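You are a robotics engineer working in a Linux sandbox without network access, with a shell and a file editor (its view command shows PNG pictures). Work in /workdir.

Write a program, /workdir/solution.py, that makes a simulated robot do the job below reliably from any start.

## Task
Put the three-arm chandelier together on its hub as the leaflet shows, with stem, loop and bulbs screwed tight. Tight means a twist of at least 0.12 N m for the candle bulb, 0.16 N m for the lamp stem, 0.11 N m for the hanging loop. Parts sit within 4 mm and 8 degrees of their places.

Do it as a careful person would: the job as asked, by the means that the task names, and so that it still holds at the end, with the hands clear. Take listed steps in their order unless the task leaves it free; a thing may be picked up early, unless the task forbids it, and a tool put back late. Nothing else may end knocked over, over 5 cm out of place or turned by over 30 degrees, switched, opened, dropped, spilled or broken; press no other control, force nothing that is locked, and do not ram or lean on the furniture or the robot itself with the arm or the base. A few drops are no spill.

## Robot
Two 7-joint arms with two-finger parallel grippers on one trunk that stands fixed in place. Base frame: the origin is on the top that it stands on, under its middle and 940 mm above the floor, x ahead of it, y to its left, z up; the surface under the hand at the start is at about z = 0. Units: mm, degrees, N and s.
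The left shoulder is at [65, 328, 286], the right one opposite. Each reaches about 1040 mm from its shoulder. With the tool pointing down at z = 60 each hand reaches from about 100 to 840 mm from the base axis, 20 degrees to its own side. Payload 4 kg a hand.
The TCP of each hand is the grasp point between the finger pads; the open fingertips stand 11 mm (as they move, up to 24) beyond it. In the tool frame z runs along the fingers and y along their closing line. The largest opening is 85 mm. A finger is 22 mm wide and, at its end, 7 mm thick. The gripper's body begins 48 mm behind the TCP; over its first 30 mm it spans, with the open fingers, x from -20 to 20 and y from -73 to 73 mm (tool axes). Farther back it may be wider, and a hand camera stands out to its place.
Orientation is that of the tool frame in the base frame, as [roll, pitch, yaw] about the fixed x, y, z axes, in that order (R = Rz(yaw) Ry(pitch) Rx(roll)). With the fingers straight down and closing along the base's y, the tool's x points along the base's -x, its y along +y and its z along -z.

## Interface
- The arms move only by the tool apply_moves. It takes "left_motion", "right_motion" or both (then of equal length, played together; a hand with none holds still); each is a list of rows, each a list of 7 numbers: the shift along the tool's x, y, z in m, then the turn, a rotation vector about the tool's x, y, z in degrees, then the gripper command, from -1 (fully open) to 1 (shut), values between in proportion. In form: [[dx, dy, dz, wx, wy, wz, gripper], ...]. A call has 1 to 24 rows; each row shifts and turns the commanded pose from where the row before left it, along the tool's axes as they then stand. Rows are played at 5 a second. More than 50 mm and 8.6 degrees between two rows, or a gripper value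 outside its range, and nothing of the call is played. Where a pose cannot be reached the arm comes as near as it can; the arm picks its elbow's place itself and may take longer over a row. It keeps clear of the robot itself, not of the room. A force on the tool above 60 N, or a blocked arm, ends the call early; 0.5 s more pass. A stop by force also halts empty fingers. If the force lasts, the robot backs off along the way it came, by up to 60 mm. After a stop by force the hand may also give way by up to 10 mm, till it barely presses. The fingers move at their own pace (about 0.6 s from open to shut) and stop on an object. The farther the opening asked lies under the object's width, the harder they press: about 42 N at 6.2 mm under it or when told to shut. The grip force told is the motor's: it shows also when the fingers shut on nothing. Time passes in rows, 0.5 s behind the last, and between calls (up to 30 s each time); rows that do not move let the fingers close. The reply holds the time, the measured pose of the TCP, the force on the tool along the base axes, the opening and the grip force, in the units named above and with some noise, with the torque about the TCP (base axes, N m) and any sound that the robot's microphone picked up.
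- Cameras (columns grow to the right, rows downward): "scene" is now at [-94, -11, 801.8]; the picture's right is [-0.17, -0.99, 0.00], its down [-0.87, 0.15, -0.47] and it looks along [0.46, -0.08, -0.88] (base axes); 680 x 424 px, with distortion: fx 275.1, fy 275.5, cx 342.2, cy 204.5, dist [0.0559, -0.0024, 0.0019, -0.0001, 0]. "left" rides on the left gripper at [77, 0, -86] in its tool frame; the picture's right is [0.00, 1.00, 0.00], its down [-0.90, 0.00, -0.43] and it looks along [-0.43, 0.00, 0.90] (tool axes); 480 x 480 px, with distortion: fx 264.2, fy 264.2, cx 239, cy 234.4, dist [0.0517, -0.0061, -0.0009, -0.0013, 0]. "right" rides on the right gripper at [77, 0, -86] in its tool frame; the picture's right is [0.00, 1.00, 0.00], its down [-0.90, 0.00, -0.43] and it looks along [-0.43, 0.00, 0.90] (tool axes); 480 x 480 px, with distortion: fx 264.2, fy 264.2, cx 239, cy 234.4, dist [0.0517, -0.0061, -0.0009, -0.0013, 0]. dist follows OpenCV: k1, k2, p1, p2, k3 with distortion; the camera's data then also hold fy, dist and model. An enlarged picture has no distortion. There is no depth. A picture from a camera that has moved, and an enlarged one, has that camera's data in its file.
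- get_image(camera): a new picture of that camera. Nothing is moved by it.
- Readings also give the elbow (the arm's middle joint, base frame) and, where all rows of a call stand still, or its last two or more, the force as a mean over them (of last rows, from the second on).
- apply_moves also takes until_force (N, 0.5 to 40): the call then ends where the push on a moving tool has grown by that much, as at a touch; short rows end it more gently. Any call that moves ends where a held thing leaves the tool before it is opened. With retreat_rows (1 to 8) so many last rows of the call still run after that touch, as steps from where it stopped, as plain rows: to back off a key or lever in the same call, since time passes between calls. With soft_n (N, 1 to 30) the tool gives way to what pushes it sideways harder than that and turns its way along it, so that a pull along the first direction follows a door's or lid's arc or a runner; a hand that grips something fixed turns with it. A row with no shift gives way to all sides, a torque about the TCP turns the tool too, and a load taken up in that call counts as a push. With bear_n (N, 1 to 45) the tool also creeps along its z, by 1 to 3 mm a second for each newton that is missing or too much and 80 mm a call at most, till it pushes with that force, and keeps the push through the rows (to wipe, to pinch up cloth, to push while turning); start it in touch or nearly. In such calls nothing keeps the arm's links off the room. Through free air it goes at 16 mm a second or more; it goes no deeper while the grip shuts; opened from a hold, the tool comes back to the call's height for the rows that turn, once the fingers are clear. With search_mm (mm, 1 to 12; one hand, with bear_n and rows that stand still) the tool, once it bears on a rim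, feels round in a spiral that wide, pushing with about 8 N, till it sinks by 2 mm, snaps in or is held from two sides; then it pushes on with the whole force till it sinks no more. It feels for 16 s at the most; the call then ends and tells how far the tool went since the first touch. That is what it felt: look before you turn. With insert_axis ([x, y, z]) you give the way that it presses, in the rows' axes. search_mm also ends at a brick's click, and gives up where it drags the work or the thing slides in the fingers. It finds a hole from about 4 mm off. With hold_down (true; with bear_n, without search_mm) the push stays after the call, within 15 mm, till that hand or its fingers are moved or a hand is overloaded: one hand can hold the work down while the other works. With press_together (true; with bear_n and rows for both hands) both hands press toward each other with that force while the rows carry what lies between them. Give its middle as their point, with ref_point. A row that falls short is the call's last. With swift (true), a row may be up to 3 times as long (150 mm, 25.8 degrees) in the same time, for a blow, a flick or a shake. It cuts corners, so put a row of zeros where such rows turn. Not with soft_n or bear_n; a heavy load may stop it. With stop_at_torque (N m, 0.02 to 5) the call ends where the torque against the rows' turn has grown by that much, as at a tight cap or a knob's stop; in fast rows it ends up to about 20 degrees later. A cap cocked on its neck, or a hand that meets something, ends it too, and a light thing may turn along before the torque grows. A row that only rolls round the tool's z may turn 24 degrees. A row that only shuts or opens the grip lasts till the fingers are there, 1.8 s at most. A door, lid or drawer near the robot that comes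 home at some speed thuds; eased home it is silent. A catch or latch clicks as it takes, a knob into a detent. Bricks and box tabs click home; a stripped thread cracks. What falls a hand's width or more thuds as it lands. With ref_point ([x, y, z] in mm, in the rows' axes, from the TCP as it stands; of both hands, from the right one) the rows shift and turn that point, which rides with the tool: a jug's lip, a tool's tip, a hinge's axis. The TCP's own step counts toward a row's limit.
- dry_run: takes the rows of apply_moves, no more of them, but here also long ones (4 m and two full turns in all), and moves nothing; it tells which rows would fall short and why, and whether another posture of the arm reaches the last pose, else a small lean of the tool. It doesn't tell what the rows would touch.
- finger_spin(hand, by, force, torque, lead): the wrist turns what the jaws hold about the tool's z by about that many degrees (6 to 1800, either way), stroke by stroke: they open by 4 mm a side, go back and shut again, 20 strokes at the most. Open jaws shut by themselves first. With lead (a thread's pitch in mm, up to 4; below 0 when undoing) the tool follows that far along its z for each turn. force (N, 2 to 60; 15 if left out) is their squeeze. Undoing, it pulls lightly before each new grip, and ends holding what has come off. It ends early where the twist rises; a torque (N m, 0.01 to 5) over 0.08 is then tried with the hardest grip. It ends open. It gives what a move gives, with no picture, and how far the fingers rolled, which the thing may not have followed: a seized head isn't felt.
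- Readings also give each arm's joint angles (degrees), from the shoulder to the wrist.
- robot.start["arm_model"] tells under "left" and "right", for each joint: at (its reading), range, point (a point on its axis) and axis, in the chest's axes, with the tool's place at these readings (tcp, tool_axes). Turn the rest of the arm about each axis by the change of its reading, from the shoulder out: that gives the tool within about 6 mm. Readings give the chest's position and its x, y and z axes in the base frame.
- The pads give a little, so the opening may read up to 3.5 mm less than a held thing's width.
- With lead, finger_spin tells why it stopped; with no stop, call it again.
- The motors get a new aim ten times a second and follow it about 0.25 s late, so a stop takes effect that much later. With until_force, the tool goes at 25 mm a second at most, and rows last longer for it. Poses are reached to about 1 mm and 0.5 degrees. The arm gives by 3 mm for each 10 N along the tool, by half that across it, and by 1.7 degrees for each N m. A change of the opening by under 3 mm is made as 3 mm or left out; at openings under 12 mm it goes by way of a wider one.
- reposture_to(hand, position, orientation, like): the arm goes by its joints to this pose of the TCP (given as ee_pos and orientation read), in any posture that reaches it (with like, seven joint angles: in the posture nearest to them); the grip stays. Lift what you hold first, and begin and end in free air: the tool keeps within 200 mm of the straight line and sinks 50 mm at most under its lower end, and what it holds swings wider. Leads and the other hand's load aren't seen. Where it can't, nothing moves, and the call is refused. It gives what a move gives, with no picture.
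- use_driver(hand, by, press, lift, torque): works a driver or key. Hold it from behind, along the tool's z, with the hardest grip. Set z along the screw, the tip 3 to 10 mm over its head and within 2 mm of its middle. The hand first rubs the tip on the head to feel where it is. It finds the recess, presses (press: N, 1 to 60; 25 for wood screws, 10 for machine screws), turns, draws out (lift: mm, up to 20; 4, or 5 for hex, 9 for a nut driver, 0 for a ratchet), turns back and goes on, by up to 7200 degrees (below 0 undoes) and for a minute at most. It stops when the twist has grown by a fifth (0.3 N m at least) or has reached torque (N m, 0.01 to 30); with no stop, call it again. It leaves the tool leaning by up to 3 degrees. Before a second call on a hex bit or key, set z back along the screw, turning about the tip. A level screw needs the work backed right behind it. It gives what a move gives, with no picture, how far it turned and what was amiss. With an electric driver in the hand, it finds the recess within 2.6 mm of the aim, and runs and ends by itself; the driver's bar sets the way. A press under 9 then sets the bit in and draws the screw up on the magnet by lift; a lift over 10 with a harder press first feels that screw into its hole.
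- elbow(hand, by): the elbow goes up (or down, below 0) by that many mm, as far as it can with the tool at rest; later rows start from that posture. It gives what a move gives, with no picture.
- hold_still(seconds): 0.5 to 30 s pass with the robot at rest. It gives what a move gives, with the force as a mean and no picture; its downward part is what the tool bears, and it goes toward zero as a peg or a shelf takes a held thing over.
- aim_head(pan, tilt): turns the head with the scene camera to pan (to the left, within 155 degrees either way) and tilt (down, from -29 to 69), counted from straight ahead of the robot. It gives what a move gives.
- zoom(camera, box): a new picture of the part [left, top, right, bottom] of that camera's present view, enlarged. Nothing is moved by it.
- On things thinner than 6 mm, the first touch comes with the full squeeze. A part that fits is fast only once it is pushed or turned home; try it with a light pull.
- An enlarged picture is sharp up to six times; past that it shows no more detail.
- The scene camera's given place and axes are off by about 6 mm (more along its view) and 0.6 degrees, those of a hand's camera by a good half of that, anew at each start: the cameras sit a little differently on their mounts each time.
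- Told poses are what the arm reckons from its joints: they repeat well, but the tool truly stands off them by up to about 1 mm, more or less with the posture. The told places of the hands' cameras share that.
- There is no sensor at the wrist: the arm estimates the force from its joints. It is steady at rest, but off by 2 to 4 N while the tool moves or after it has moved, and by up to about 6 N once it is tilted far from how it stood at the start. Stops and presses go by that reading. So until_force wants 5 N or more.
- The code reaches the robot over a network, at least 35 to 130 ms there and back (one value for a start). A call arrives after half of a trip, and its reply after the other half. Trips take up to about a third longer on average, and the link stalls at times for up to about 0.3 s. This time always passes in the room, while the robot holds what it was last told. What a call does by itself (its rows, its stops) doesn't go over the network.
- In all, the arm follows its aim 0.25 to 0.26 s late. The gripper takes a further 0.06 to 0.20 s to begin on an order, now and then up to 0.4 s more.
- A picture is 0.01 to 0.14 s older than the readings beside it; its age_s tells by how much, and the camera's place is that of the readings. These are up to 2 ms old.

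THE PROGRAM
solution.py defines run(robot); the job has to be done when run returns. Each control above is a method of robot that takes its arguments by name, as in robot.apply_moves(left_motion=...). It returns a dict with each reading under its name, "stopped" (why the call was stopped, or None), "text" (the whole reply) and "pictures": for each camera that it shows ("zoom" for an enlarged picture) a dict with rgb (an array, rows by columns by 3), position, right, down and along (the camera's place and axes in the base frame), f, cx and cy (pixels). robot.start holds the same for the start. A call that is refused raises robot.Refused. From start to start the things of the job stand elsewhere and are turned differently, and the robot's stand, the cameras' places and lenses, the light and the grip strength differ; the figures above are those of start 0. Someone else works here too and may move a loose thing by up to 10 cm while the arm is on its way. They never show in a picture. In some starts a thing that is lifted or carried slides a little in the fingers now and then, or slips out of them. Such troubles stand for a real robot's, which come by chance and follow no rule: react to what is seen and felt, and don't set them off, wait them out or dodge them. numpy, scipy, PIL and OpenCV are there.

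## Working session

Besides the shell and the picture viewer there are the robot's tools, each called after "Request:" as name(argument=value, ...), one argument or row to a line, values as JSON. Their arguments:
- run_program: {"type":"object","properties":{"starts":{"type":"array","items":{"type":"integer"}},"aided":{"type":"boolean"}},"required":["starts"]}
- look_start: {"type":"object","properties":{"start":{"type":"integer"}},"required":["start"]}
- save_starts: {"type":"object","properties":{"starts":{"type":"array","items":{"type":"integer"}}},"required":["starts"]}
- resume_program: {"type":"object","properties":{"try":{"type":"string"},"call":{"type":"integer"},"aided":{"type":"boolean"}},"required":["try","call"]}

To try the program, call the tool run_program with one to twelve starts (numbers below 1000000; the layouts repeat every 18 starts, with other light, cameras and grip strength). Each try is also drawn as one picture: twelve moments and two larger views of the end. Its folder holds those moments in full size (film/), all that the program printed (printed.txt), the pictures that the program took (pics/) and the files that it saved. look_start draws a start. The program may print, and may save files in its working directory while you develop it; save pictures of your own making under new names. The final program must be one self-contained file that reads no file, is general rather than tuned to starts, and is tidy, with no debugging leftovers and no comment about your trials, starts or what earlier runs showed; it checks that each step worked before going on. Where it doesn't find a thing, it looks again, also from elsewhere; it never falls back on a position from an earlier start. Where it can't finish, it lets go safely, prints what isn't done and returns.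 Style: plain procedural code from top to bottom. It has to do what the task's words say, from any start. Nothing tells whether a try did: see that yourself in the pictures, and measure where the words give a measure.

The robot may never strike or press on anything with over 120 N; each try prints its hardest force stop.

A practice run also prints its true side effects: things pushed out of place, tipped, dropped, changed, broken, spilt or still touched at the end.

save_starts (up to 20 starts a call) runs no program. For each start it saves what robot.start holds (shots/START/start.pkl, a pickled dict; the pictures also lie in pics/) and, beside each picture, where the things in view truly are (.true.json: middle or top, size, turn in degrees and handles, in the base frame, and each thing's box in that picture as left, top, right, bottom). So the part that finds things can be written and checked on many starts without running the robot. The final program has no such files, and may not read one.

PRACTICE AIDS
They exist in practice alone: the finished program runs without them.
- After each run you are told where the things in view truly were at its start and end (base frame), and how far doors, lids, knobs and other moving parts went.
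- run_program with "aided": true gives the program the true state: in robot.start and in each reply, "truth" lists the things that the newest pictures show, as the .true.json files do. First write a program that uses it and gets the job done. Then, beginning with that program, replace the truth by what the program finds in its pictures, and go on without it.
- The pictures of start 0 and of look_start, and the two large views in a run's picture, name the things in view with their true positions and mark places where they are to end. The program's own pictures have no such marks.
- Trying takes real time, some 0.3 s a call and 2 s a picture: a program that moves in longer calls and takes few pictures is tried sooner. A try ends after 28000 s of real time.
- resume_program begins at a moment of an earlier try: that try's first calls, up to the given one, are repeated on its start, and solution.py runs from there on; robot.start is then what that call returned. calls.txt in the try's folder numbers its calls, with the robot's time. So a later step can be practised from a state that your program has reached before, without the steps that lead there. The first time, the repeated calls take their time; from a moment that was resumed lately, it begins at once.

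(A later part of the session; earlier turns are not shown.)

```bash
cd /workdir && cat src/30_robot.py src/50_moves.py
```

```text
# ---------------------------------------------------------------- talking to the robot

HANDS = ("left", "right")
OTHER = {"left": "right", "right": "left"}
OUTWARD = {"left": Y, "right": -Y}
link = {}
hands = {hand: {} for hand in HANDS}
cameras = {camera: {} for camera in (*HANDS, "scene")}
things = []


class Trouble(Exception):
    """A step did not go as planned."""


class Refusal(Trouble):
    """The robot did not take a call."""


class Dropped(Trouble):
    """A part has left the fingers."""


class Deadlock(Exception):
    """A step failed, and trying it again would do harm."""


def persist(attempts, step, *arguments):
    """Tries a step until it works; tells whether it did."""
    for _ in range(attempts):
        try:
            step(*arguments)
            return True
        except Trouble as trouble:
            print(f"Setback: {trouble}.")
        except Deadlock as deadlock:
            print(f"Cannot go on: {deadlock}.")
            break
    return False


def forget(thing):
    things[:] = [other for other in things if other is not thing]
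    link["stale"] = True


def known(state, *kinds):
    """The things that are "loose", "held" or "fitted"; only those of these kinds, if any are given."""
    return [thing for thing in things if thing["state"] == state and (thing["kind"] in kinds or not kinds)]


def take_readings(reply):
    for hand, state in hands.items():
        if hand + "_ee_pos" in reply:
            axes = Rotation.from_euler("xyz", reply[hand + "_orientation"], degrees=True).as_matrix()
            state.update(tool=pose(axes, reply[hand + "_ee_pos"]), width=float(reply[hand + "_gripper_width"]),
                         joints=np.array(reply[hand + "_joint angles"]), elbow=np.array(reply[hand + "_elbow"]),
                         force=np.array(reply[hand + "_force"]), torque=np.array(reply[hand + "_torque"]))


def follow_load(stopped):
    """Keeps track of the part that a hand holds, and objects if it is gone."""
    for hand, state in hands.items():
        part = state["load"]
        if part:
            part["pose"] = state["tool"] @ inverse(part["grip"])
            if "left the tool" in stopped or state["width"] < (part["width"] - 6 if part["kind"] in RINGS else 1.5):
                state["aim"], link["stale"] = state["tool"], True
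                let_go(hand, part["width"] + 10)
                raise Dropped(f"the {part['kind']} slipped out of the fingers")


def call(control, **arguments):
    """Uses one of the robot's controls and takes note of the readings."""
    robot = link["robot"]
    try:
        reply = getattr(robot, control)(**arguments)
    except robot.Refused as refusal:
        raise Refusal(f"{control} was refused: {refusal}") from refusal
    take_readings(reply)
    follow_load(reply.get("stopped") or "")
    return reply


def camera_pose(picture):
    return frame(picture["along"], picture["right"], picture["position"])


def connect(robot):
    """Takes the arms' measures and the cameras' mounts from the robot's start."""
    link.clear()
    link.update(robot=robot, surveys=0, tried=[])
    things.clear()
    for state in hands.values():
        state.clear()
    take_readings(robot.start)
    chest = pose(np.array(robot.start["chest axes"]).T, robot.start["chest position"])
    for hand, state in hands.items():
        model = robot.start["arm_model"][hand]
        _, shoulder, _, elbow, _, wrist, _, tcp = carry(chest, [*model["point"], model["tcp"]])
        state.update(aim=state["tool"], shoulder=shoulder, opening=85.0, load=None,
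                     lengths=np.linalg.norm(np.diff([shoulder, elbow, wrist, tcp], axis=0), axis=1))
    for camera, state in cameras.items():
        picture = robot.start["pictures"][camera]
        state.update(mount=inverse(carrier(camera)) @ camera_pose(picture), correction=np.eye(4), f=picture["f"],
                     centre=np.array([picture["cx"], picture["cy"]]), size=np.array(picture["rgb"].shape[1::-1]))


def carrier(camera):
    return hands[camera]["tool"] if camera in hands else np.eye(4)


def wrist_at(hand, tool):
    return tool[..., :3, 3] - tool[..., :3, 2] * hands[hand]["lengths"][2]


def limb(hand):
    """Points along the middle of an arm, from its foot to the hand."""
    state = hands[hand]
    return along([state["shoulder"] - 180 * Z, state["shoulder"], state["elbow"], wrist_at(hand, state["tool"]),
                  carry(state["tool"], -240 * Z)], 40)[0]


def rows_along(path, opening):
    """The rows of apply_moves that lead from the first pose of a path through the others, and the poses they give.

    The robot takes rows to a tenth of a millimetre, so each row makes up for the rounding of those before it.
    """
    rows, poses = [], path[:1]
    for goal in path[1:]:
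        step = inverse(poses[-1]) @ goal
        move, spin = step[:3, 3].round(1), Rotation.from_matrix(step[:3, :3]).as_rotvec(degrees=True).round(1)
        rows.append([*(move / 1000).tolist(), *spin.tolist(), float(np.clip(1 - opening / 42.5, -1, 1))])
        poses.append(poses[-1] @ twist(np.r_[move, np.radians(spin)]))
    return rows, poses


def roll_between(A, B):
    """How far a tool still has to roll about its z after it has tilted from A's z to B's."""
    left = (turn(unit(np.cross(A[:3, 2], B[:3, 2])), angle_between(A[:3, 2], B[:3, 2])) @ A)[:3, :3].T @ B[:3, :3]
    return np.degrees(np.arctan2(left[1, 0], left[0, 0]))


def sweep(A, B, extra_roll=0, stride=45.0, swing=8.0):
    """Poses on the straight way from A to B; the tool may roll a whole turn more on it."""
    axis = unit(np.cross(A[:3, 2], B[:3, 2]))
    tilt, roll = angle_between(A[:3, 2], B[:3, 2]), roll_between(A, B) + extra_roll
    n = int(max(apart(A, B)[0] / stride, np.hypot(tilt, roll) / swing)) + 1
    return [pose((turn(axis, tilt * s) @ A @ turn(Z, roll * s))[:3, :3], A[:3, 3] * (1 - s) + B[:3, 3] * s)
            for s in np.arange(1, n + 1) / n]


def play(hand, path, **options):
    """Moves a hand through the poses of a path; gives the reason if it was stopped.

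    Rows count from the commanded pose ("aim"), which is followed here and drawn toward the readings.
    """
    state = hands[hand]
    while path:
        path = sweep(state["aim"], path[0], stride=49, swing=8.45)[:-1] + path
        n = len(path) if len(path) <= 24 else min(24, len(path) - 4)
        rows, poses = rows_along([state["aim"], *path[:n]], state["opening"])
        reply = call("apply_moves", **{hand + "_motion": rows}, **options)
        stopped = reply["stopped"]
        ends = [between(A, B, k / 10) for A, B in zip(poses, poses[1:]) for k in range(11)] if stopped else poses[-1:]
        state["aim"] = min(ends, key=lambda T: np.hypot(*apart(T, state["tool"])))
        if "out of reach" in reply["text"] or max(apart(state["aim"], state["tool"])) > 8:
            state["aim"] = state["tool"]
        elif apart(poses[0], state["tool"])[0] > 40 and not options:
            state["aim"] = between(state["aim"], state["tool"], 0.3)
        if stopped:
            return stopped
        path = path[n:]
    return None


def glide(hand, goal, stride=25.0, **options):
    """Moves a hand straight to a pose; gives the reason if it was stopped."""
    return play(hand, sweep(hands[hand]["aim"], goal, stride=stride) + [goal], **options)


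def set_fingers(hand, opening):
    hands[hand]["opening"] = opening
    play(hand, [hands[hand]["aim"]])


def let_go(hand, opening):
    hands[hand]["load"]["state"], hands[hand]["load"] = "loose", None
    set_fingers(hand, opening)


def snap(camera, target, size):
    """A view from a camera, enlarged to about this size round a point."""
    state = cameras[camera]
    lens = dict(state, eye=carrier(camera) @ state["mount"] @ state["correction"])
    depth = max(carry(inverse(lens["eye"]), target)[2], 30)
    half = state["size"] / 2 * np.clip(state["f"] * size / depth / state["size"][1], 1 / 6, 1)
    spot = np.clip(project(lens, np.asarray(target, float)), half, state["size"] - half)
    box = [int(round(a)) for a in (*(spot - half), *(spot + half))]
    picture = call("zoom", camera=camera, box=box)["pictures"]["zoom"]
    return dict(camera=camera, rgb=picture["rgb"], field=edge_field(picture["rgb"], 1.0), f=picture["f"],
                eye=camera_pose(picture) @ state["correction"], centre=np.array([picture["cx"], picture["cy"]]),
                hands=[(hand["tool"], hand["width"]) for hand in hands.values()],
                limbs=np.concatenate([limb(hand) for hand in HANDS]))


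# ---------------------------------------------------------------- getting about

REST_POSTURE = [-6, 8, 30, 82, -4, 92, 36]
WATCH_POSTURE = [-3, 14, 34, 114, -41, 88, -36]


def hub_foot():
    return link["hub"]["pose"][:3, 3] * (1, 1, 0)


def raised(hand, tool):
    """The pose lifted to where the hand and its load pass over the lamp, and drawn in to stay in reach."""
    height = max([290.0] + [carry(part["pose"], skin(part["kind"]))[:, 2].max() + 95 for part in known("fitted")])
    tool = shift(0, 0, max(height - tool[2, 3], 0)) @ tool
    out = wrist_at(hand, tool) - hands[hand]["shoulder"]
    excess = np.hypot(*out[:2]) - np.sqrt(max(690 ** 2 - out[2] ** 2, 0))
    return shift(*-unit(out[:2]) * max(excess, 0), 0) @ tool


def in_reach(hand, legs):
    """Whether the arm can follow these legs, each a pose and the extra roll on the way to it."""
    path = [hands[hand]["aim"]]
    for goal, roll in legs:
        path += sweep(path[-1], goal, roll, 300, 50)
    rows = rows_along(path[:25], hands[hand]["opening"])[0]
    return "every row is in reach" in call("dry_run", **{hand + "_motion": rows})["text"]


def route(hand, goal, *later):
    """A path over the lamp to the goal, from which the later poses are in reach; None if there is none."""
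    state = hands[hand]
    here = state["aim"]
    up, over = raised(hand, here), raised(hand, goal)
    wrist = state["joints"][6] * OUTWARD[hand][1] + roll_between(up, over)
    for roll in sorted((0, 360, -360), key=lambda roll: abs(wrist + roll)):
        legs = [(up, 0), (over, roll), (goal, 0)]
        if abs(wrist + roll) < 290 and in_reach(hand, legs + [(T, 0) for T in later]):
            return (sweep(here, up) + sweep(up, over, roll, swing=8.4) + [over] + sweep(over, goal, stride=35) + [goal])
    return None


def travel(hand, path):
    stopped = play(hand, path)
    if stopped or apart(hands[hand]["tool"], path[-1])[0] > 6:
        raise Trouble(f"the {hand} arm did not arrive: {stopped or 'it fell short'}")


def go_to(hand, goal, *later):
    """Takes a hand to the goal if that and the later poses are in reach; tells whether they are."""
    path = route(hand, goal, *later)
    if path:
        travel(hand, path)
    return bool(path)


def reposture(hand, goal, posture):
    """Takes an arm by its joints to a pose, in a posture like the given one; tells whether it found a way."""
    try:
        call("reposture_to", hand=hand, position=goal[:3, 3].tolist(), like=posture,
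             orientation=Rotation.from_matrix(goal[:3, :3]).as_euler("xyz", degrees=True).tolist())
    except Refusal:
        return False
    hands[hand]["aim"] = goal if max(apart(hands[hand]["tool"], goal)) < 5 else hands[hand]["tool"]
    return hands[hand]["aim"] is goal


def park(hand, goal, posture):
    """Takes a hand to a pose in free air and the arm to a good posture there; tells whether both worked."""
    state = hands[hand]
    if max(apart(state["aim"], goal)) > 12 and not go_to(hand, goal):
        glide(hand, shift(0, 0, 50) @ raised(hand, state["aim"]), 45)
        if not reposture(hand, shift(0, 0, 50) @ raised(hand, goal), posture):
            return False
        glide(hand, goal, 45)
    return abs(state["joints"] - posture).max() < 30 or reposture(hand, goal, posture)


def rest(hand):
    """Parks a hand well out of the way."""
    goal = frame(-Z, X, 380 * X + 520 * OUTWARD[hand] + 400 * Z)
    if not park(hand, goal, REST_POSTURE) and apart(hands[hand]["aim"], goal)[0] > 12:
        raise Trouble(f"the {hand} arm finds no way aside")


def watch(hand):
    """Parks a hand on its own side with its camera on the lamp; an arm that is wound up goes aside first."""
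    out = OUTWARD[hand]
    goal = frame(-Z - out, out, hub_foot() + 290 * out + 290 * Z)
    if not park(hand, goal, WATCH_POSTURE):
        rest(hand)
        if not go_to(hand, goal):
            raise Trouble(f"the {hand} arm cannot look at the lamp")


def inner_first():
    """The hands, beginning with the one that is farther over toward the other's side."""
    return sorted(HANDS, key=lambda hand: hands[hand]["tool"][:3, 3] @ OUTWARD[hand])


def both_watch():
    for hand in inner_first():
        watch(hand)


def clear_hands():
    for hand in inner_first():
        rest(hand)
```

```bash
cd /workdir && cat src/60_pick.py src/90_run.py
```

```text
# ---------------------------------------------------------------- picking up and passing on

def share_shown(views, thing):
    """How much of a thing the best of the views would show, with the robot and the other things in the way."""
    points = carry(thing["pose"], skin(thing["kind"])[::9])
    return max(visible(view, points, around(bodies(thing), points.mean(0), 130)).mean() for view in views)


def look_closely(part, views):
    """Fits a loose part and its neighbours anew; those that are no longer there are forgotten."""
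    centre = middle(part["kind"], part["pose"])
    for thing in known("loose", *PARTS, *STANDS):
        kind, T = thing["kind"], thing["pose"]
        if around([(kind, T)], centre, 150):
            others = around(bodies(thing), middle(kind, T), 130)
            slack = (5,) * 6 if thing is part else (1.5,) * 6 if kind in PARTS else (1.5, 1.5, 0.1, 0.02, 0.02, 0.3)
            fitted, score = fit(views, kind, T, 3, others, slack)
            if score > ABSENT:
                thing["pose"] = fitted
            elif thing is part or kind in PARTS and not link["fresh"] and share_shown(views, thing) > 0.8:
                forget(thing)
                raise Trouble(f"the {kind} is no longer where it was")


def put_on_floor(part, view):
    """Takes out what is left of the error in depth, where a part rests on the table or a board."""
    height = above_floor(part["kind"], part["pose"], bodies(part))
    sight = middle(part["kind"], part["pose"]) - view["eye"][:3, 3]
    if -4 < height < 2.5:
        part["pose"] = pose(place=-min(0.7 * height, height + 0.3) * sight / sight[2]) @ part["pose"]


def own_side(hand, tool):
    """How far a hand in this pose stays from the lamp on its own side; below zero if it reaches across."""
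    return min((point - hub_foot()) @ OUTWARD[hand] for point in (tool[:3, 3], wrist_at(hand, tool)))


def choose_pick(parts, usable, near=None):
    """The best plan for picking up one of the parts that an arm can follow; the other arm makes way for it."""
    refused = []
    for plan in pick_plans(parts, usable, near):
        hand, tool = plan["hand"], plan["pose"] @ plan["grip"]
        if not any(hand == other and max(apart(tool, T)) < 14 for other, T in refused):
            if own_side(hand, tool) < 60 or own_side(OTHER[hand], hands[OTHER[hand]]["tool"]) < 250:
                rest(OTHER[hand])
            if route(hand, tool @ shift(0, 0, -HOVER), tool):
                hands[hand]["opening"] = plan["opening"]
                return plan
            refused.append((hand, tool))
            if len(refused) > 30:
                break
    return None


def aim_at(parts):
    """Brings a hand over the part to pick up, looking at it on the way; gives the plan for gripping it."""
    plan = choose_pick(parts, HANDS)
    if not plan and link["fresh"]:
        beside = [other for other in known("loose", *PARTS) for part in parts
                  if other is not part and gap(other["kind"], other["pose"], part["kind"], part["pose"]) < 30]
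        plan = choose_pick(beside, HANDS)
    if not plan:
        link["stale"] = True
        raise Trouble(f"no hand can get at the {parts[0]['kind']}")
    hand, part, tool = plan["hand"], plan["part"], plan["pose"] @ plan["grip"]
    hover, centre = tool @ shift(0, 0, -HOVER), middle(part["kind"], part["pose"])
    link["tried"].append((centre, tool))
    aside = 130 * unit(tool[:3, 1] * (1, 1, 0))
    aside *= 1 if aside @ (hub_foot() + 200 * OUTWARD[hand] - hover[:3, 3]) > 0 else -1
    views = view_from(hand, raised(hand, pose(place=aside) @ hover), centre, 400, 170)
    if not go_to(hand, hover, tool):
        raise Trouble(f"the {hand} arm cannot reach the {part['kind']}")
    views.append(snap(hand, centre, 200))
    look_closely(part, views)
    put_on_floor(part, views[-1])
    plan = choose_pick([part], [hand], tool)
    if not plan:
        raise Trouble(f"the {part['kind']} has to be gripped in another way")
    return plan


def take_hold(hand, part, grip, width):
    """Shuts the fingers on a part, and opens them again if they do not feel it."""
    state = hands[hand]
    opening = state["opening"]
    set_fingers(hand, 0)
    if not max(width - 6, 2) < state["width"] < width + 3:
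        set_fingers(hand, opening)
        raise Trouble(f"the fingers missed the {part['kind']}")
    for other in hands.values():
        other["load"] = part if other is state else None
    part.update(state="held", grip=squared(part["kind"], grip), width=width, setbacks=0)


def reach_into(hand, tool, kind):
    """Feels the last bit of the way into a grip."""
    for _ in range(2):
        if not glide(hand, tool, 5, until_force=8) or apart(hands[hand]["tool"], tool)[0] < 3:
            return
        glide(hand, hands[hand]["aim"] @ shift(0, 0, -6))
    raise Trouble(f"something is in the way of the grip on the {kind}")


def pick(parts):
    """Picks up one of the parts or, if none can be gripped, another one that lies in the way."""
    plan = aim_at(parts)
    hand, part, tool = plan["hand"], plan["part"], plan["pose"] @ plan["grip"]
    kind, T = part["kind"], part["pose"]
    link["fresh"] = False
    glide(hand, tool @ shift(0, 0, -HOVER))
    try:
        glide(hand, tool @ shift(0, 0, -70))
        views = [snap(hand, middle(kind, T), 140)]
        now, score = fit(views, kind, T, 1.5, bodies(part), (1,) * 6)
        if share_shown(views, part) > 0.5 and (score < ABSENT or apart(now, T)[0] > 3):
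            raise Trouble(f"the {kind} has moved")
        reach_into(hand, tool, kind)
        take_hold(hand, part, plan["grip"], plan["width"])
        glide(hand, way_up(tool)[0], 5)
        travel(hand, way_up(tool)[:5])
    except Trouble:
        if not hands[hand]["load"]:
            forget(part)
        glide(hand, tool @ shift(0, 0, -HOVER))
        raise


def put_down(hand):
    """Lays a hand's load down as flat as the grip allows, where there is the most room."""
    part = hands[hand]["load"]
    kind, held = part["kind"], inverse(part["grip"])
    centre = middle(kind, held)
    shell = np.r_[carry(held, skin(kind)), hand_skin(part["width"], 500)] - centre
    leans = sorted(product(range(-45, 46, 5), range(-20, 21, 5)), key=np.linalg.norm)
    lean = min((frame(-Z, X) @ turn(Y, a) @ turn(X, b) for a, b in leans),
               key=lambda R: -carry(R, shell)[:, 2].min() // 1)
    points = cloud(bodies(part))[::5, :2]
    spots = grid(hub_foot(), range(-140, 141, 20), range(150, 351, 20))
    for spot, yaw in product(sorted(spots, key=lambda spot: -np.linalg.norm(points - spot[:2], axis=1).min())[:10],
                             (0, 45, -45, 90, -90, 135, -135, 180)):
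        height = floor_under(spot[None], bodies(), 0)[0] - carry(lean, shell)[:, 2].min()
        tool = pose(place=spot + height * Z) @ turn(Z, yaw) @ lean @ pose(place=-centre)
        if all(hand_gap(T, part["width"] + 12, cloud(bodies(part))) > 5 for T in [tool, *way_up(tool)]):
            rest(OTHER[hand])
            if go_to(hand, way_up(tool)[4], tool):
                glide(hand, way_up(tool)[2])
                for goal in (way_up(tool)[0], tool):
                    if glide(hand, goal, 4, until_force=7):
                        break
                let_go(hand, part["width"] + 12)
                forget(part)
                glide(hand, way_up(tool)[4])
                return
    raise Trouble(f"there is no room to put the {kind} down")


def measure(hand, views, part, parent=None):
    """The poses of a part that may have slid in the fingers, and of its parent, as they stand to this hand.

    A flat part that is held for fitting can only turn in the plane of the pads.
    """
    kind, grip, loose, found = part["kind"], part["grip"], other_cameras(hand), []
    held = part["state"] == "held"
    slack = (5, 5, 5, 0.02, 5, 0.02) if held and parent and kind in FLAT else (5,) * 6
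    others = around(bodies(part), part["pose"][:3, 3], 130)
    slides = sorted(product(range(-20, 21, 10), range(-20, 21, 10), (0, 20, -20)), key=np.linalg.norm)
    for x, z, angle in slides[:1] + slides:
        T = part["pose"] @ grip @ shift(x, 0, z) @ turn(Y, angle) @ inverse(grip)
        found.append(fit(views, kind, T, 5 if found else 2, others, slack, loose))
        if found[-1][1] > 0.82:
            break
    T, score = max(found, key=lambda pair: pair[1])
    if score < (0.6 if held else ABSENT):
        raise Trouble(f"the {kind} is not to be seen where it should be")
    if held and kind in RINGS and kind in REVERSIBLE:
        T, _ = either_way(views, kind, T, score, 2, others, loose, caution=0.07)
    if not parent:
        return T, None
    others = around(bodies(part, *family(parent)), T[:3, 3], 130)
    return fit_all(views, [(kind, T, slack), *as_one(parent, (2, 2, 2, 1, 1, 1))], 2, others, loose)[0][:2]


def check_grip(hand, T, planned):
    """Notes how a hand's load sits in the fingers, and objects if that is not as planned."""
    part = hands[hand]["load"]
    part.update(pose=T, grip=inverse(T) @ hands[hand]["tool"])
    distance, angle = apart(part["grip"], planned)
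    if distance > 3.5 or angle > 7:
        raise Trouble(f"the {part['kind']} has slid in the fingers")


def meetings(giver, part):
    """Yields ways for the hands to meet at a part, leaning alike and clear of all things: both tools' poses,
    and the taker's grip and its width."""
    taker, points = OTHER[giver], cloud(bodies(part))
    given = squared(part["kind"], part["grip"])
    options = takers(part["kind"], given, part["width"])[:4]
    for height, x, swivel, (_, grip, width) in product((210, 270, 330, 390), (40, 120, -40), (0, 25, -25), options):
        a, b = given[:3, 2], grip[:3, 2]
        T = (pose(place=hub_foot() + (x, 230, height)) @ turn(Z, swivel) @ frame(OUTWARD[taker], -Z)
             @ inverse(frame(a - b, a + b - 0.01 * grip[:3, 0], (given + grip)[:3, 3] / 2)))
        tools = {giver: T @ given, taker: T @ grip}
        if box_distance(carry(inverse(T), points), *bounds(part["kind"])).min() > 20 and all(
                hand_gap(tool, width + 12, points, 150) > 22
                and 270 < np.linalg.norm(wrist_at(hand, tool) - hands[hand]["shoulder"]) < 700
                for hand, tool in tools.items()):
            yield tools, grip, width


def hand_over(giver):
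    """Passes a hand's load to the other hand, which takes it from above."""
    taker, part = OTHER[giver], hands[giver]["load"]
    kind, opening = part["kind"], part["width"] + 12
    part["grip"] = planned = squared(kind, part["grip"])
    watch(giver)
    for tools, grip, width in meetings(giver, part):
        hands[taker]["opening"] = width + 12
        if all(go_to(hand, tools[hand] @ shift(0, 0, -HOVER), tools[hand]) for hand in HANDS):
            break
    else:
        raise Trouble(f"the hands cannot meet at the {kind}")
    try:
        glide(giver, tools[giver])
        for back in (90, 75):
            views = all_views(middle(kind, part["pose"]), 150)
            check_grip(giver, measure(giver, views, part)[0], planned)
            tool = measure(taker, views, part)[0] @ grip
            glide(taker, tool @ shift(0, 0, -back))
        reach_into(taker, tool, kind)
        take_hold(taker, part, grip, width)
        set_fingers(giver, opening)
    finally:
        for hand in sorted(HANDS, key=lambda hand: bool(hands[hand]["load"])):
            glide(hand, tools[hand] @ shift(0, 0, -HOVER))


# ---------------------------------------------------------------- the job

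def holder():
    return next((hand for hand in HANDS if hands[hand]["load"]), None)


def add_part(kind):
    """Takes the next part of this kind from wherever it now is to its place in the lamp."""
    if not holder():
        if link["stale"] or not known("loose", kind):
            survey()
        if not known("loose", kind):
            raise Trouble(f"no loose {kind} is to be seen")
        pick(known("loose", kind))
    part = hands[holder()]["load"]
    upright = ready(part["kind"], part["grip"], part["width"])
    part["setbacks"] += 1
    if part["kind"] != kind or part["setbacks"] > 3 or not (upright or takers(kind, part["grip"], part["width"])):
        put_down(holder())
        raise Trouble(f"the {part['kind']} had to be put down")
    if not upright:
        hand_over(holder())
    mount(holder())


def finish():
    if holder():
        put_down(holder())
    clear_hands()


def run(robot):
    connect(robot)
    to_do = list(PARTS)
    if persist(3, get_bearings):
        while to_do and persist(14, add_part, to_do[0]):
            to_do.pop(0)
    persist(3, finish)
    print(f"Not done, these parts are not fitted: {', '.join(to_do)}." if to_do else "The chandelier is assembled.")
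```

```bash
cd /workdir && cat src/70_mount.py; cat seq.py; cat pv.py; ls runs/041_start223; tail -5 runs/041_start223/calls.txt | cut -c1-300; wc -l runs/041_start223/calls.txt
```

```text
# ---------------------------------------------------------------- fitting parts to the lamp
# A joint: the kind of the parent, the seat on it, and the heights over the seat at which the part
# clears the parent and at which it comes to rest, on the seat or on the start of its thread.
# A thread: its pitch, the twist that counts as tight, the turn of a stroke and the opening between strokes.

JOINTS = {"arm": ("hub", (SLOT_RADIUS, 0, 0.8), 19.2, 0.3), "cover": ("hub", (0, 0, 8.6), 31.4, 0),
          "stem": ("hub", (0, 0, 23.6), 16.4, 4.4), "loop": ("stem", (0, 0, 100.5), 11.5, 3.8),
          "cup": ("arm", (SOCKET_X, 0, 9.2), 51.8, 0), "sleeve": ("arm", (SOCKET_X, 0, 13.1), 47.9, 0),
          "bulb": ("arm", (SOCKET_X, 0, 47.2), 13.8, 7.2)}
THREADS = {"stem": (1.5, 0.16, 150, 42), "loop": (1.25, 0.11, 180, 52), "bulb": (2.5, 0.12, 150, 45)}
THREAD_TURN = 1080


def next_joint(kind):
    """The parent for the next part of this kind, and the seat in the parent's frame."""
    parent_kind, place, _, _ = JOINTS[kind]
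    n = len(known("fitted", kind))
    if kind == "arm":
        return link["hub"], turn(Z, 120 * n) @ shift(*place)
    return known("fitted", parent_kind)[n], shift(*place)


def bring_over(hand, part, parent, seat):
    """Takes a hand to over a part's seat; gives the seat turned to where the hand has the most room."""
    kind, grip = part["kind"], part["grip"]
    _, _, stroke, opening = THREADS.get(kind, (0, 0, 0, part["width"] + 10))
    points = cloud(around(bodies(part), carry(parent["pose"], seat[:3, 3]), 260))
    easy = X - 1.2 * OUTWARD[hand]
    options = []
    for yaw in (0,) if kind == "arm" else range(0, 360, 10):
        tools = [parent["pose"] @ seat @ turn(Z, yaw - a) @ grip for a in range(0, stroke + 1, 30)]
        room = min(hand_gap(tool, opening, points, HOVER) for tool in tools)
        strain = max(angle_between(tool[:3, 0], easy) for tool in tools) / 60 + tools[0][:3, 2] @ OUTWARD[hand] * 3
        options.append((min(crowding(room, 20), 8 - room) + strain, yaw, tools))
    for _, yaw, tools in sorted(options, key=lambda option: option[0])[:12]:
        if go_to(hand, shift(0, 0, JOINTS[kind][2] + 25) @ tools[0], *tools):
            return seat @ turn(Z, yaw)
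    raise Trouble(f"the {hand} arm cannot bring the {kind} to its seat")


def feel_in(hand, way):
    """Lets a hand feel round for the hole, and push its load in along a way."""
    state = hands[hand]
    play(hand, [state["aim"]] * 2, bear_n=10, search_mm=3, insert_axis=(way @ state["aim"][:3, :3]).tolist())
    state["aim"] = state["tool"]


def insert(hand, parent, seat):
    """Lowers a hand's load onto its seat in stages, looking after each where it has got to."""
    part = hands[hand]["load"]
    kind, planned, blocked, searches = part["kind"], part["grip"], None, 0
    _, _, clear, touch = JOINTS[kind]
    for _ in range(12):
        views = all_views(part["pose"][:3, 3] + 5 * Z, 130)
        T, base = measure(hand, views, part, parent)
        check_grip(hand, T, planned)
        x, y, rise = carry(inverse(base @ seat), T[:3, 3])
        off, line = np.hypot(x, y), base @ seat
        if off < 2.5 and rise < touch + 1.5:
            relocate(parent, base)
            return
        if off < 2.5 and blocked and rise < clear + 2:
            if searches == 2:
                break
            feel_in(hand, -base[:3, 2])
            blocked, searches = None, searches + 1
            continue
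        if off < 2.5 and rise < clear - 3:
            heights, line = np.arange(touch - 1, rise, 3)[::-1], line @ shift(x / 2, y / 2, 0)
        elif off < 1.2 and clear + 4 < rise < clear + 10:
            heights = np.arange(clear + 3, clear - 6, -2)
        else:
            heights = [clear + 14, clear + 10, clear + 7]
        goals = [line @ shift(0, 0, height) @ part["grip"] for height in heights]
        blocked = play(hand, sweep(hands[hand]["aim"], goals[0], stride=8) + goals[1:] + goals[-1:],
                       **(dict(until_force=6) if heights[-1] < clear else {}))
        blocked = blocked or apart(hands[hand]["tool"], goals[-1])[0] > 2
    raise Trouble(f"the {kind} does not go onto its seat")


def regain(hand, part, parent, seat):
    """Grips a part again that has slipped out near its seat, if it has fallen onto it."""
    kind = part["kind"]
    seat = bring_over(hand, part, parent, seat)
    part["pose"] = expected = parent["pose"] @ seat @ shift(0, 0, JOINTS[kind][3])
    part["pose"], _ = measure(hand, all_views(middle(kind, expected), 150), part, parent)
    if apart(part["pose"], expected)[0] > 4 or angle_between(part["pose"][:3, 2], Z) > 12:
        raise Trouble(f"the {kind} has not fallen onto its seat")
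    reach_into(hand, part["pose"] @ part["grip"], kind)
    take_hold(hand, part, part["grip"], part["width"])
    glide(hand, frame(expected[:3, 2], part["pose"][:3, 0], part["pose"][:3, 3]) @ part["grip"])


def screw(hand, part):
    """Turns a part that rests on its thread, stroke by stroke; tells whether it got tight. The fingers end open.

    The jig would turn along with a tight part, so the last stretch is done in small steps. The torque reading is
    rough: a twist counts as far as it shows against the idle readings and is gone when the fingers open, and what
    the last few steps show beyond the needed twist has to add up to well over the noise.
    """
    state, kind, axis = hands[hand], part["kind"], part["pose"]
    pitch, needed, stroke, opening = THREADS[kind]
    hold = inverse(axis) @ state["aim"]
    upright = turn(Z, np.degrees(np.arctan2(hold[1, 0], hold[0, 0]))) @ grips(kind)[0][0]
    turned, at, idle, proofs = 0.0, 0.0, [state["torque"][2]], {}

    def path(by):
        return [axis @ turn(Z, -at - a) @ shift(0, 0, -pitch * min(turned + max(a, 0), THREAD_TURN) / 360) @ hold
                for a in [*np.linspace(0, by, int(abs(by) / 8.1) + 2)[1:], by]]

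    while turned < 1.5 * THREAD_TURN:
        step = min(stroke - at, 3 if proofs else max(THREAD_TURN - 45 - turned, 6))
        if play(hand, path(step), **(dict(stop_at_torque=0.3) if step > 6 else {})):
            step = np.clip(step + roll_between(path(step)[-1], state["aim"]), 0.2, step)
        turned, at, held = turned + step, at + step, state["torque"][2]
        proofs = {angle: excess for angle, excess in proofs.items() if angle > turned - 16}
        if held - np.median(idle) > needed + 0.02 or at > stroke - 3:
            let_go(hand, opening)
            idle.append(state["torque"][2])
            excess = held - max(np.median(idle), idle[-1]) - needed
            if excess > 0.02:
                proofs[turned] = excess
            if sum(proofs.values()) > (0.25 if turned > THREAD_TURN - 60 else 0.45):
                return True
            if at > stroke - 3:
                if hold is not upright:
                    hold = upright
                    glide(hand, path(0)[-1], 5)
                play(hand, path(-stroke))
                at -= stroke
            take_hold(hand, part, hold, part["width"])
    let_go(hand, opening)
    return False


def sits_right(hand, part, parent, seat):
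    """Whether a part that the hand has let go of is on its seat, as seen from close by and from both sides."""
    centre = middle(part["kind"], part["pose"])
    views = [snap(hand, centre, 150)]
    persist(3, watch, hand)
    try:
        part["pose"], base = measure(hand, views + all_views(centre, 170), part, parent)
    except Trouble:
        forget(part)
        return False
    relocate(parent, base)
    error = inverse(base @ seat) @ part["pose"]
    return np.linalg.norm(error[:3, 3]) < 3.2 and angle_between(error[:3, 2], Z) < 7


def mount(hand):
    """Fits a hand's load to the lamp."""
    state = hands[hand]
    part = state["load"]
    kind, tight = part["kind"], False
    parent, seat = next_joint(kind)
    both_watch()
    follow_lamp(hand, parent)
    try:
        try:
            insert(hand, parent, bring_over(hand, part, parent, seat))
        except Dropped as mishap:
            print(f"Setback: {mishap}.")
            regain(hand, part, parent, seat)
        if kind in THREADS:
            tight = screw(hand, part)
        else:
            let_go(hand, part["width"] + 10)
    finally:
        if state["load"]:
            rise = (parent["pose"] @ seat - part["pose"])[2, 3] + JOINTS[kind][2] + 25
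            glide(hand, shift(0, 0, max(rise, 0)) @ state["aim"], 5, until_force=12)
        else:
            glide(hand, state["aim"] @ shift(0, 0, -70), 15)
    seated = sits_right(hand, part, parent, seat)
    if kind in THREADS and tight != seated:
        raise Deadlock(f"the {kind} {'has jammed off its seat' if tight else 'does not get tight'}")
    if not seated:
        raise Trouble(f"the {kind} does not sit right")
    part.update(state="fitted", parent=parent)


import sys
run,a,b=sys.argv[1],float(sys.argv[2]),float(sys.argv[3])
out=[]
for l in open(f'/workdir/runs/{run}/calls.txt'):
    n,t,_,k=l.split()[:4]
    if a<float(t)<b: out.append({'dry_run':'d','apply_moves':'m','zoom':'z','reposture_to':'R'}.get(k,'?')+(f'[{n}@{float(t):.0f}]' if int(n)%20==0 else ''))
print(''.join(out))
# pv.py RUN cols scale t0 t1 [camera s|h] [every]  -> tmp/m.png from pics/ of a final-build run
exec(open('/workdir/dev.py').read())
def zooms(run):
    L=[l.split() for l in open(f'/workdir/runs/{run}/calls.txt')]
    Zs=[(int(l[0]),float(l[1])) for l in L if l[3]=='zoom']
    F=sorted(glob.glob(f'/workdir/runs/{run}/pics/*_zoom.json'),key=lambda f:int(f.split('/')[-1].split('_')[0]))
    return [(n,t,f[:-5]+'.png',json.load(open(f))) for (n,t),f in zip(Zs,F)]
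if __name__=='__main__':
    run,cols,scale,a,b=sys.argv[1],int(sys.argv[2]),*map(float,sys.argv[3:6]); cam=(sys.argv+['a'])[6]; ev=int((sys.argv+['1','1'])[7])
    S=[z for z in zooms(run) if a<=z[1]<=b and (cam=='a' or (cam=='s')==(z[3]['position'][2]>750 and z[3]['position'][0]<0))][::ev]
    print(len(S)); sheet([label(np.array(Image.open(f).convert('RGB')),f'{n} {t}') for n,t,f,j in S],cols,scale=scale)
calls.txt
film
film.png
pics
printed.txt
solution.py
2103 574.2 s dry_run
2104 574.2 s dry_run
2105 574.3 s dry_run
2106 574.3 s dry_run
2107 574.4 s dry_run
2107 runs/041_start223/calls.txt
```

```bash
cd /workdir && python3 seq.py 041_start223 330 520 | fold -w 200 | head -20; ls runs/041_start223/film
```

```text
mmmm[280@335]dmdmdmmzzzmzzzmmmmmm[300@363]dmdmmRzzzzzzdmmzzzmz[320@387]zzmzzzmzzzmmzdmmzzzd[340@402]mddmzzdmzdmmzmmmmdmd[360@430]mdmdmzzzzzzddddddddd[380@443]dddddddmmdmdmdmzzzzz[400@459]zdddddddddddd
ddddddm[420@464]mdmdmdmzzzzzzddddddd[440@478]dddddddddddmmdmddddd[460@487]dddddddddddddddddddd[480@488]dddddddddddddddddddd[500@489]dddddddddddddddddddd[520@490]dddddddddddddddddddd[540@491]dddddddddd
dddddddddd[560@492]dddddddddddddddddddd[580@493]dddddddddddddddddddd[600@494]dddddddddddddddddddd[620@496]dddddddddddddddddddd[640@497]dddddddddddddddddddd[660@498]dddddddddddddddddddd[680@499]ddddddd
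ddddddddddddd[700@500]dddddddddddddddddddd[720@501]dddddddddddddddddddd[740@502]dddddddddddddddddddd[760@503]dddddddddddddddddddd[780@504]dddddddddddddddddddd[800@505]dddddddddddddddddddd[820@506]dddd
dddddddddddddddd[840@507]dddddddddddddddddddd[860@508]dddddddddddddddddddd[880@509]dddddddddddddddddddd[900@510]dddddddddddddddddddd[920@511]dddddddddddddddddddd[940@512]dddddddddddddddddddd[960@514]d
ddddddddddddddddddd[980@515]dddddddddddddddddddd[1000@516]dddddddddddddddddddd[1020@517]dddddddddddddddddddd[1040@518]dddddddddddddddddddd[1060@519]ddddddddddddddddddd
00_0s.png
01_25s.png
02_55s.png
03_79s.png
04_108s.png
05_162s.png
06_194s.png
07_242s.png
08_305s.png
09_378s.png
10_473s.png
11_574s.png
```

View /workdir/runs/041_start223/film.png

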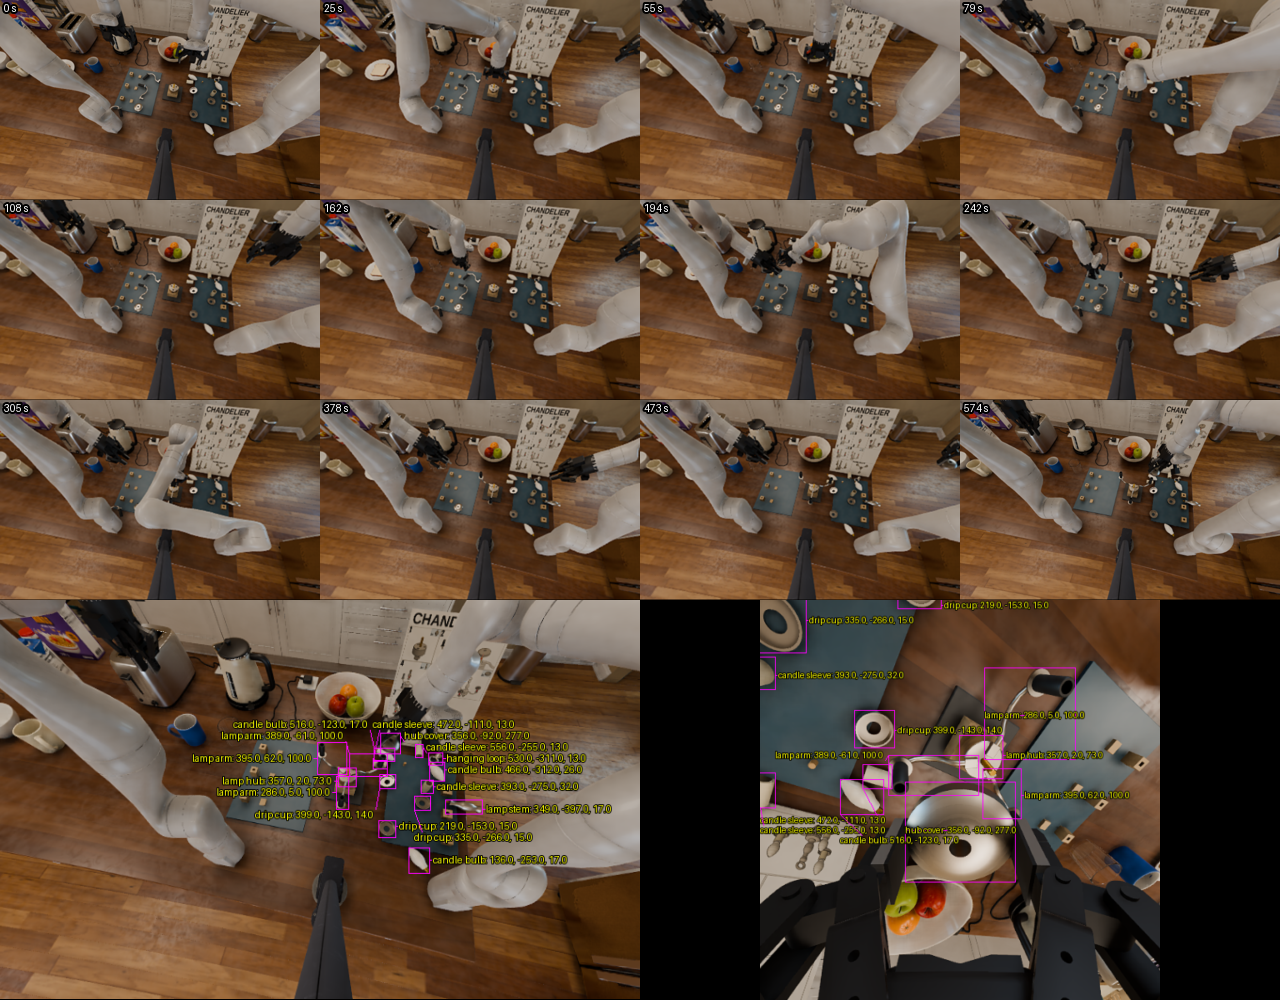

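```bash
cd /workdir && cat build.sh; cat devtail.py; cat exp8.py | head -40; sed -n 372,458p runs/041_start223/calls.txt | awk '{printf "%s:%s:%s ", $1,$2,substr($4,1,1)}'
```

```text
#!/bin/bash
# build.sh            -> final;   build.sh dev [exp.py] -> with logging
cd /workdir; cat src/*.py > solution.py
if [ -n "$1" ]; then cat devtail.py >> solution.py; shift; for f in "$@"; do cat $f >> solution.py; done; fi
python3 -c "import ast;ast.parse(open('/workdir/solution.py').read())"

# ======== development only
import pickle as _pk, time as _time, os as _os
np.set_printoptions(precision=2,suppress=True,linewidth=200)
_log=open('log.txt','w'); _n=[0]; _clock=[0]; TRUTH=[None]
def note(*a): print('[%d %.0f]'%(_n[0],_clock[0]),*a,file=_log,flush=True)
def rpy(T): return Rotation.from_matrix(T[:3,:3]).as_euler('xyz',degrees=True)
_call=call
_STD=('clock','left_','right_','chest','head pan','left joints','right joints')
def call(control,**k):
    r=_call(control,**k); _n[0]+=1
    _clock[0]=r.get('clock',_clock[0])
    if r.get('truth'): TRUTH[0]=r['truth']
    if control not in('zoom','dry_run','get_image'):
        h=k.get('hand') or ('left' if 'left_motion' in k else 'right')
        extra=[l for l in r['text'].split('\n') if not l.startswith(_STD)]
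        s=hands[h]
        note('   .',control,h[0],{a:(len(b) if a.endswith('motion') else b) for a,b in k.items() if a not in('hand','position','orientation','like')},s['tool'][:3,3],'F',s['force'],'M',s['torque'],'w',s['width'],'g',r.get(h+'_grip_force'),'j7',s['joints'][6],(r['stopped'] or '')[:90],extra if extra and not r['stopped'] else '')
    elif control=='dry_run' and 'every row' not in r['text']: note('   . dry',r['text'][:260])
    return r
_snap=snap; _views=[]
def snap(*a):
    v=_snap(*a); v['n']=_n[0]
    _os.makedirs('v',exist_ok=True)
    d={k:x for k,x in v.items() if k!='field'}; d['rgb']=cv2.imencode('.jpg',v['rgb'],[1,98,cv2.IMWRITE_JPEG_SAMPLING_FACTOR,cv2.IMWRITE_JPEG_SAMPLING_FACTOR_444])[1]; d['truth']=TRUTH[0]; d['state']=(hands,things,cameras)
    _pk.dump(d,open('v/%04d.pkl'%_n[0],'wb'))
    return v
def truth(name): return [(t['centre'],t['yaw'],t['tilt']) for t in TRUTH[0] or [] if name in t['name']]

import traceback as _tb, sys as _sys
def near_truth(kind,T):
    m=middle(kind,T); c=[t for t in TRUTH[0] or [] if t['name'].endswith(kind)]
    if not c: return ''
    t=min(c,key=lambda t:np.linalg.norm(m-t['centre'])); return 'err %s tilt %s'%((m-t['centre']).round(1),t['tilt'])
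_fit_all=fit_all
def fit_all(views,seen,doubt,*a,**k):
    r=_fit_all(views,seen,doubt,*a,**k); f=_sys._getframe(1)
    if f.f_code.co_name=='fit': f=f.f_back
    who=f.f_code.co_name
    if who=='fit_resting': who=f.f_back.f_code.co_name
    if who!='search': note('  fit',who,doubt,*['%s %.2f d%.1f/%.1f'%(s[0],sc,*apart(s[1],T)) for s,T,sc in list(zip(seen,r[0],r[1]))[:4]],middle(seen[0][0],r[0][0]).round(1),near_truth(seen[0][0],r[0][0]),*['%s%s'%(c[0],T[:3,3].round(1)) for c,T in r[2].items()])
    return r
def _wrap(name,after=None):
    f=globals()[name]
    def g(*a):
        note('>',name,*[x for x in a if isinstance(x,str)],'cpu %.0f'%_time.process_time())
        try: r=f(*a)
        except (Trouble,Deadlock) as e:
            if name in('add_part','get_bearings','finish'): note('TROUBLE',e)
            raise
        except Exception: note('CRASH',_tb.format_exc()); raise
        if after: after(r,*a)
        return r
    globals()[name]=g
def _plan(p,*a):
    if p:
        t=p['pose']@p['grip']; note('PLAN',p['part']['kind'],p['hand'],'cost %.1f lean %.0f slant %.0f'%(p['cost'],angle_between(t[:3,2],-Z),angle_between(p['grip'][:3,2],-Z)),'tip',carry(p['grip'],fingertip(p['width'])*Z).round(),'w',p['width'],p['opening'],'at',t[:3,3].round())
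def _stock(*a):
    for t in things: note('THING',t['kind'],t['state'],middle(t['kind'],t['pose']).round(),near_truth(t['kind'],t['pose']))
def _done(r,hand):
    for t in known('fitted',*PARTS):
        if not t.get('told'):
            t['told']=1; e=inverse(t['parent']['pose'])@t['pose']; note('FITTED',t['kind'],e[:3,3],'tilt %.1f'%angle_between(e[:3,2],Z),middle(t['kind'],t['pose']).round(1),near_truth(t['kind'],t['pose']))
for _k in 'add_part get_bearings finish circle_hub hand_over put_down insert screw bring_over follow_lamp pick'.split(): _wrap(_k)
_wrap('choose_pick',_plan); _wrap('survey',_stock); _wrap('mount',_done)
_let_go=let_go
def let_go(h,o):
    f=_sys._getframe(1); L=f.f_locals; _let_go(h,o)
    if f.f_code.co_name=='screw': note('TW',L['kind'],'%.0f:%.2f/%.2f'%(L['turned'],L['held']-np.median(L['idle']),L['held']-hands[h]['torque'][2]))
def restore(robot,run,n):
    link['robot']=robot; H,Th,C=_pk.load(open('/workdir/runs/%s/v/%04d.pkl'%(run,n),'rb'))['state']
    for h in HANDS: hands[h].update(H[h])
    things[:]=Th
    for c in cameras: cameras[c].update(C[c])
    link.update(hub=known('fitted','hub')[0],surveys=1,fresh=False,stale=False)
    link['area']=ConvexHull(np.concatenate([carry(T, skin(k))[:, :2] for k,T in bodies() if k in STANDS])).equations
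    take_readings(robot.start); _n[0]=n

def under(kind,given,given_width):
    given=squared(kind,given); every,widths,costs=grips(kind); found=[]
    for k in np.flatnonzero((every[:,2,2]>0.999)&(abs(every[:,0,0]*every[:,1,0])<0.01)):
        tip=carry(every[k],fingertip(widths[k])*Z)[2]
        room=min(hand_gap(A,a+12,carry(B,hand_skin(b,6)),HOVER) for (A,a),(B,b) in permutations([(given,given_width),(every[k],widths[k])]))
        if room>2 and 10<tip<12.6: found.append((costs[k],every[k],widths[k]))
    return sorted(found,key=lambda t:t[0])
def flip(kind):
    global takers
    def a():
        if not holder():
            if link['stale'] or not known('loose',kind): survey()
            pick([p for p in known('loose',kind) if p['pose'][2,2]>0])
    if not persist(4,a): return
    keep=takers; takers=under
    ok=persist(3,lambda: hand_over(holder()) if holder() else None)
    takers=keep
    if holder(): persist(2,put_down,holder())
    note('FLIPPED',kind,ok); print('flipped',kind,ok)
def run(robot):
    connect(robot)
    persist(3, get_bearings)
    for k in range(3): persist(8, add_part, 'arm')
    flip('cup'); flip('cover')
    for kind in ('cover','cup','cup','cup'): print(kind, persist(6, add_part, kind))
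    persist(3, finish)
372:442.4:d 373:442.5:d 374:442.5:d 375:442.6:d 376:442.6:d 377:442.6:d 378:442.7:d 379:442.7:d 380:442.8:d 381:442.8:d 382:442.9:d 383:442.9:d 384:443.0:d 385:443.0:d 386:443.1:d 387:443.1:d 388:446.4:a 389:447.3:a 390:447.4:d 391:451.0:a 392:451.1:d 393:454.8:a 394:454.9:d 395:458.6:a 396:458.7:z 397:458.8:z 398:458.8:z 399:459.1:z 400:459.2:z 401:459.3:z 402:459.9:d 403:460.0:d 404:460.1:d 405:460.1:d 406:460.1:d 407:460.2:d 408:460.2:d 409:460.3:d 410:460.3:d 411:460.4:d 412:460.4:d 413:460.5:d 414:460.5:d 415:460.6:d 416:460.6:d 417:460.6:d 418:460.7:d 419:460.8:d 420:464.3:a 421:465.2:a 422:465.3:d 423:468.9:a 424:469.0:d 425:472.7:a 426:472.8:d 427:476.6:a 428:476.6:z 429:476.7:z 430:476.8:z 431:477.1:z 432:477.1:z 433:477.2:z 434:477.9:d 435:478.0:d 436:478.0:d 437:478.1:d 438:478.1:d 439:478.1:d 440:478.2:d 441:478.2:d 442:478.3:d 443:478.3:d 444:478.4:d 445:478.4:d 446:478.5:d 447:478.5:d 448:478.6:d 449:478.6:d 450:478.6:d 451:478.7:d 452:482.0:a 453:483.0:a 454:483.1:d 455:486.8:a 456:486.8:d 457:486.9:d 458:486.9:d 
```

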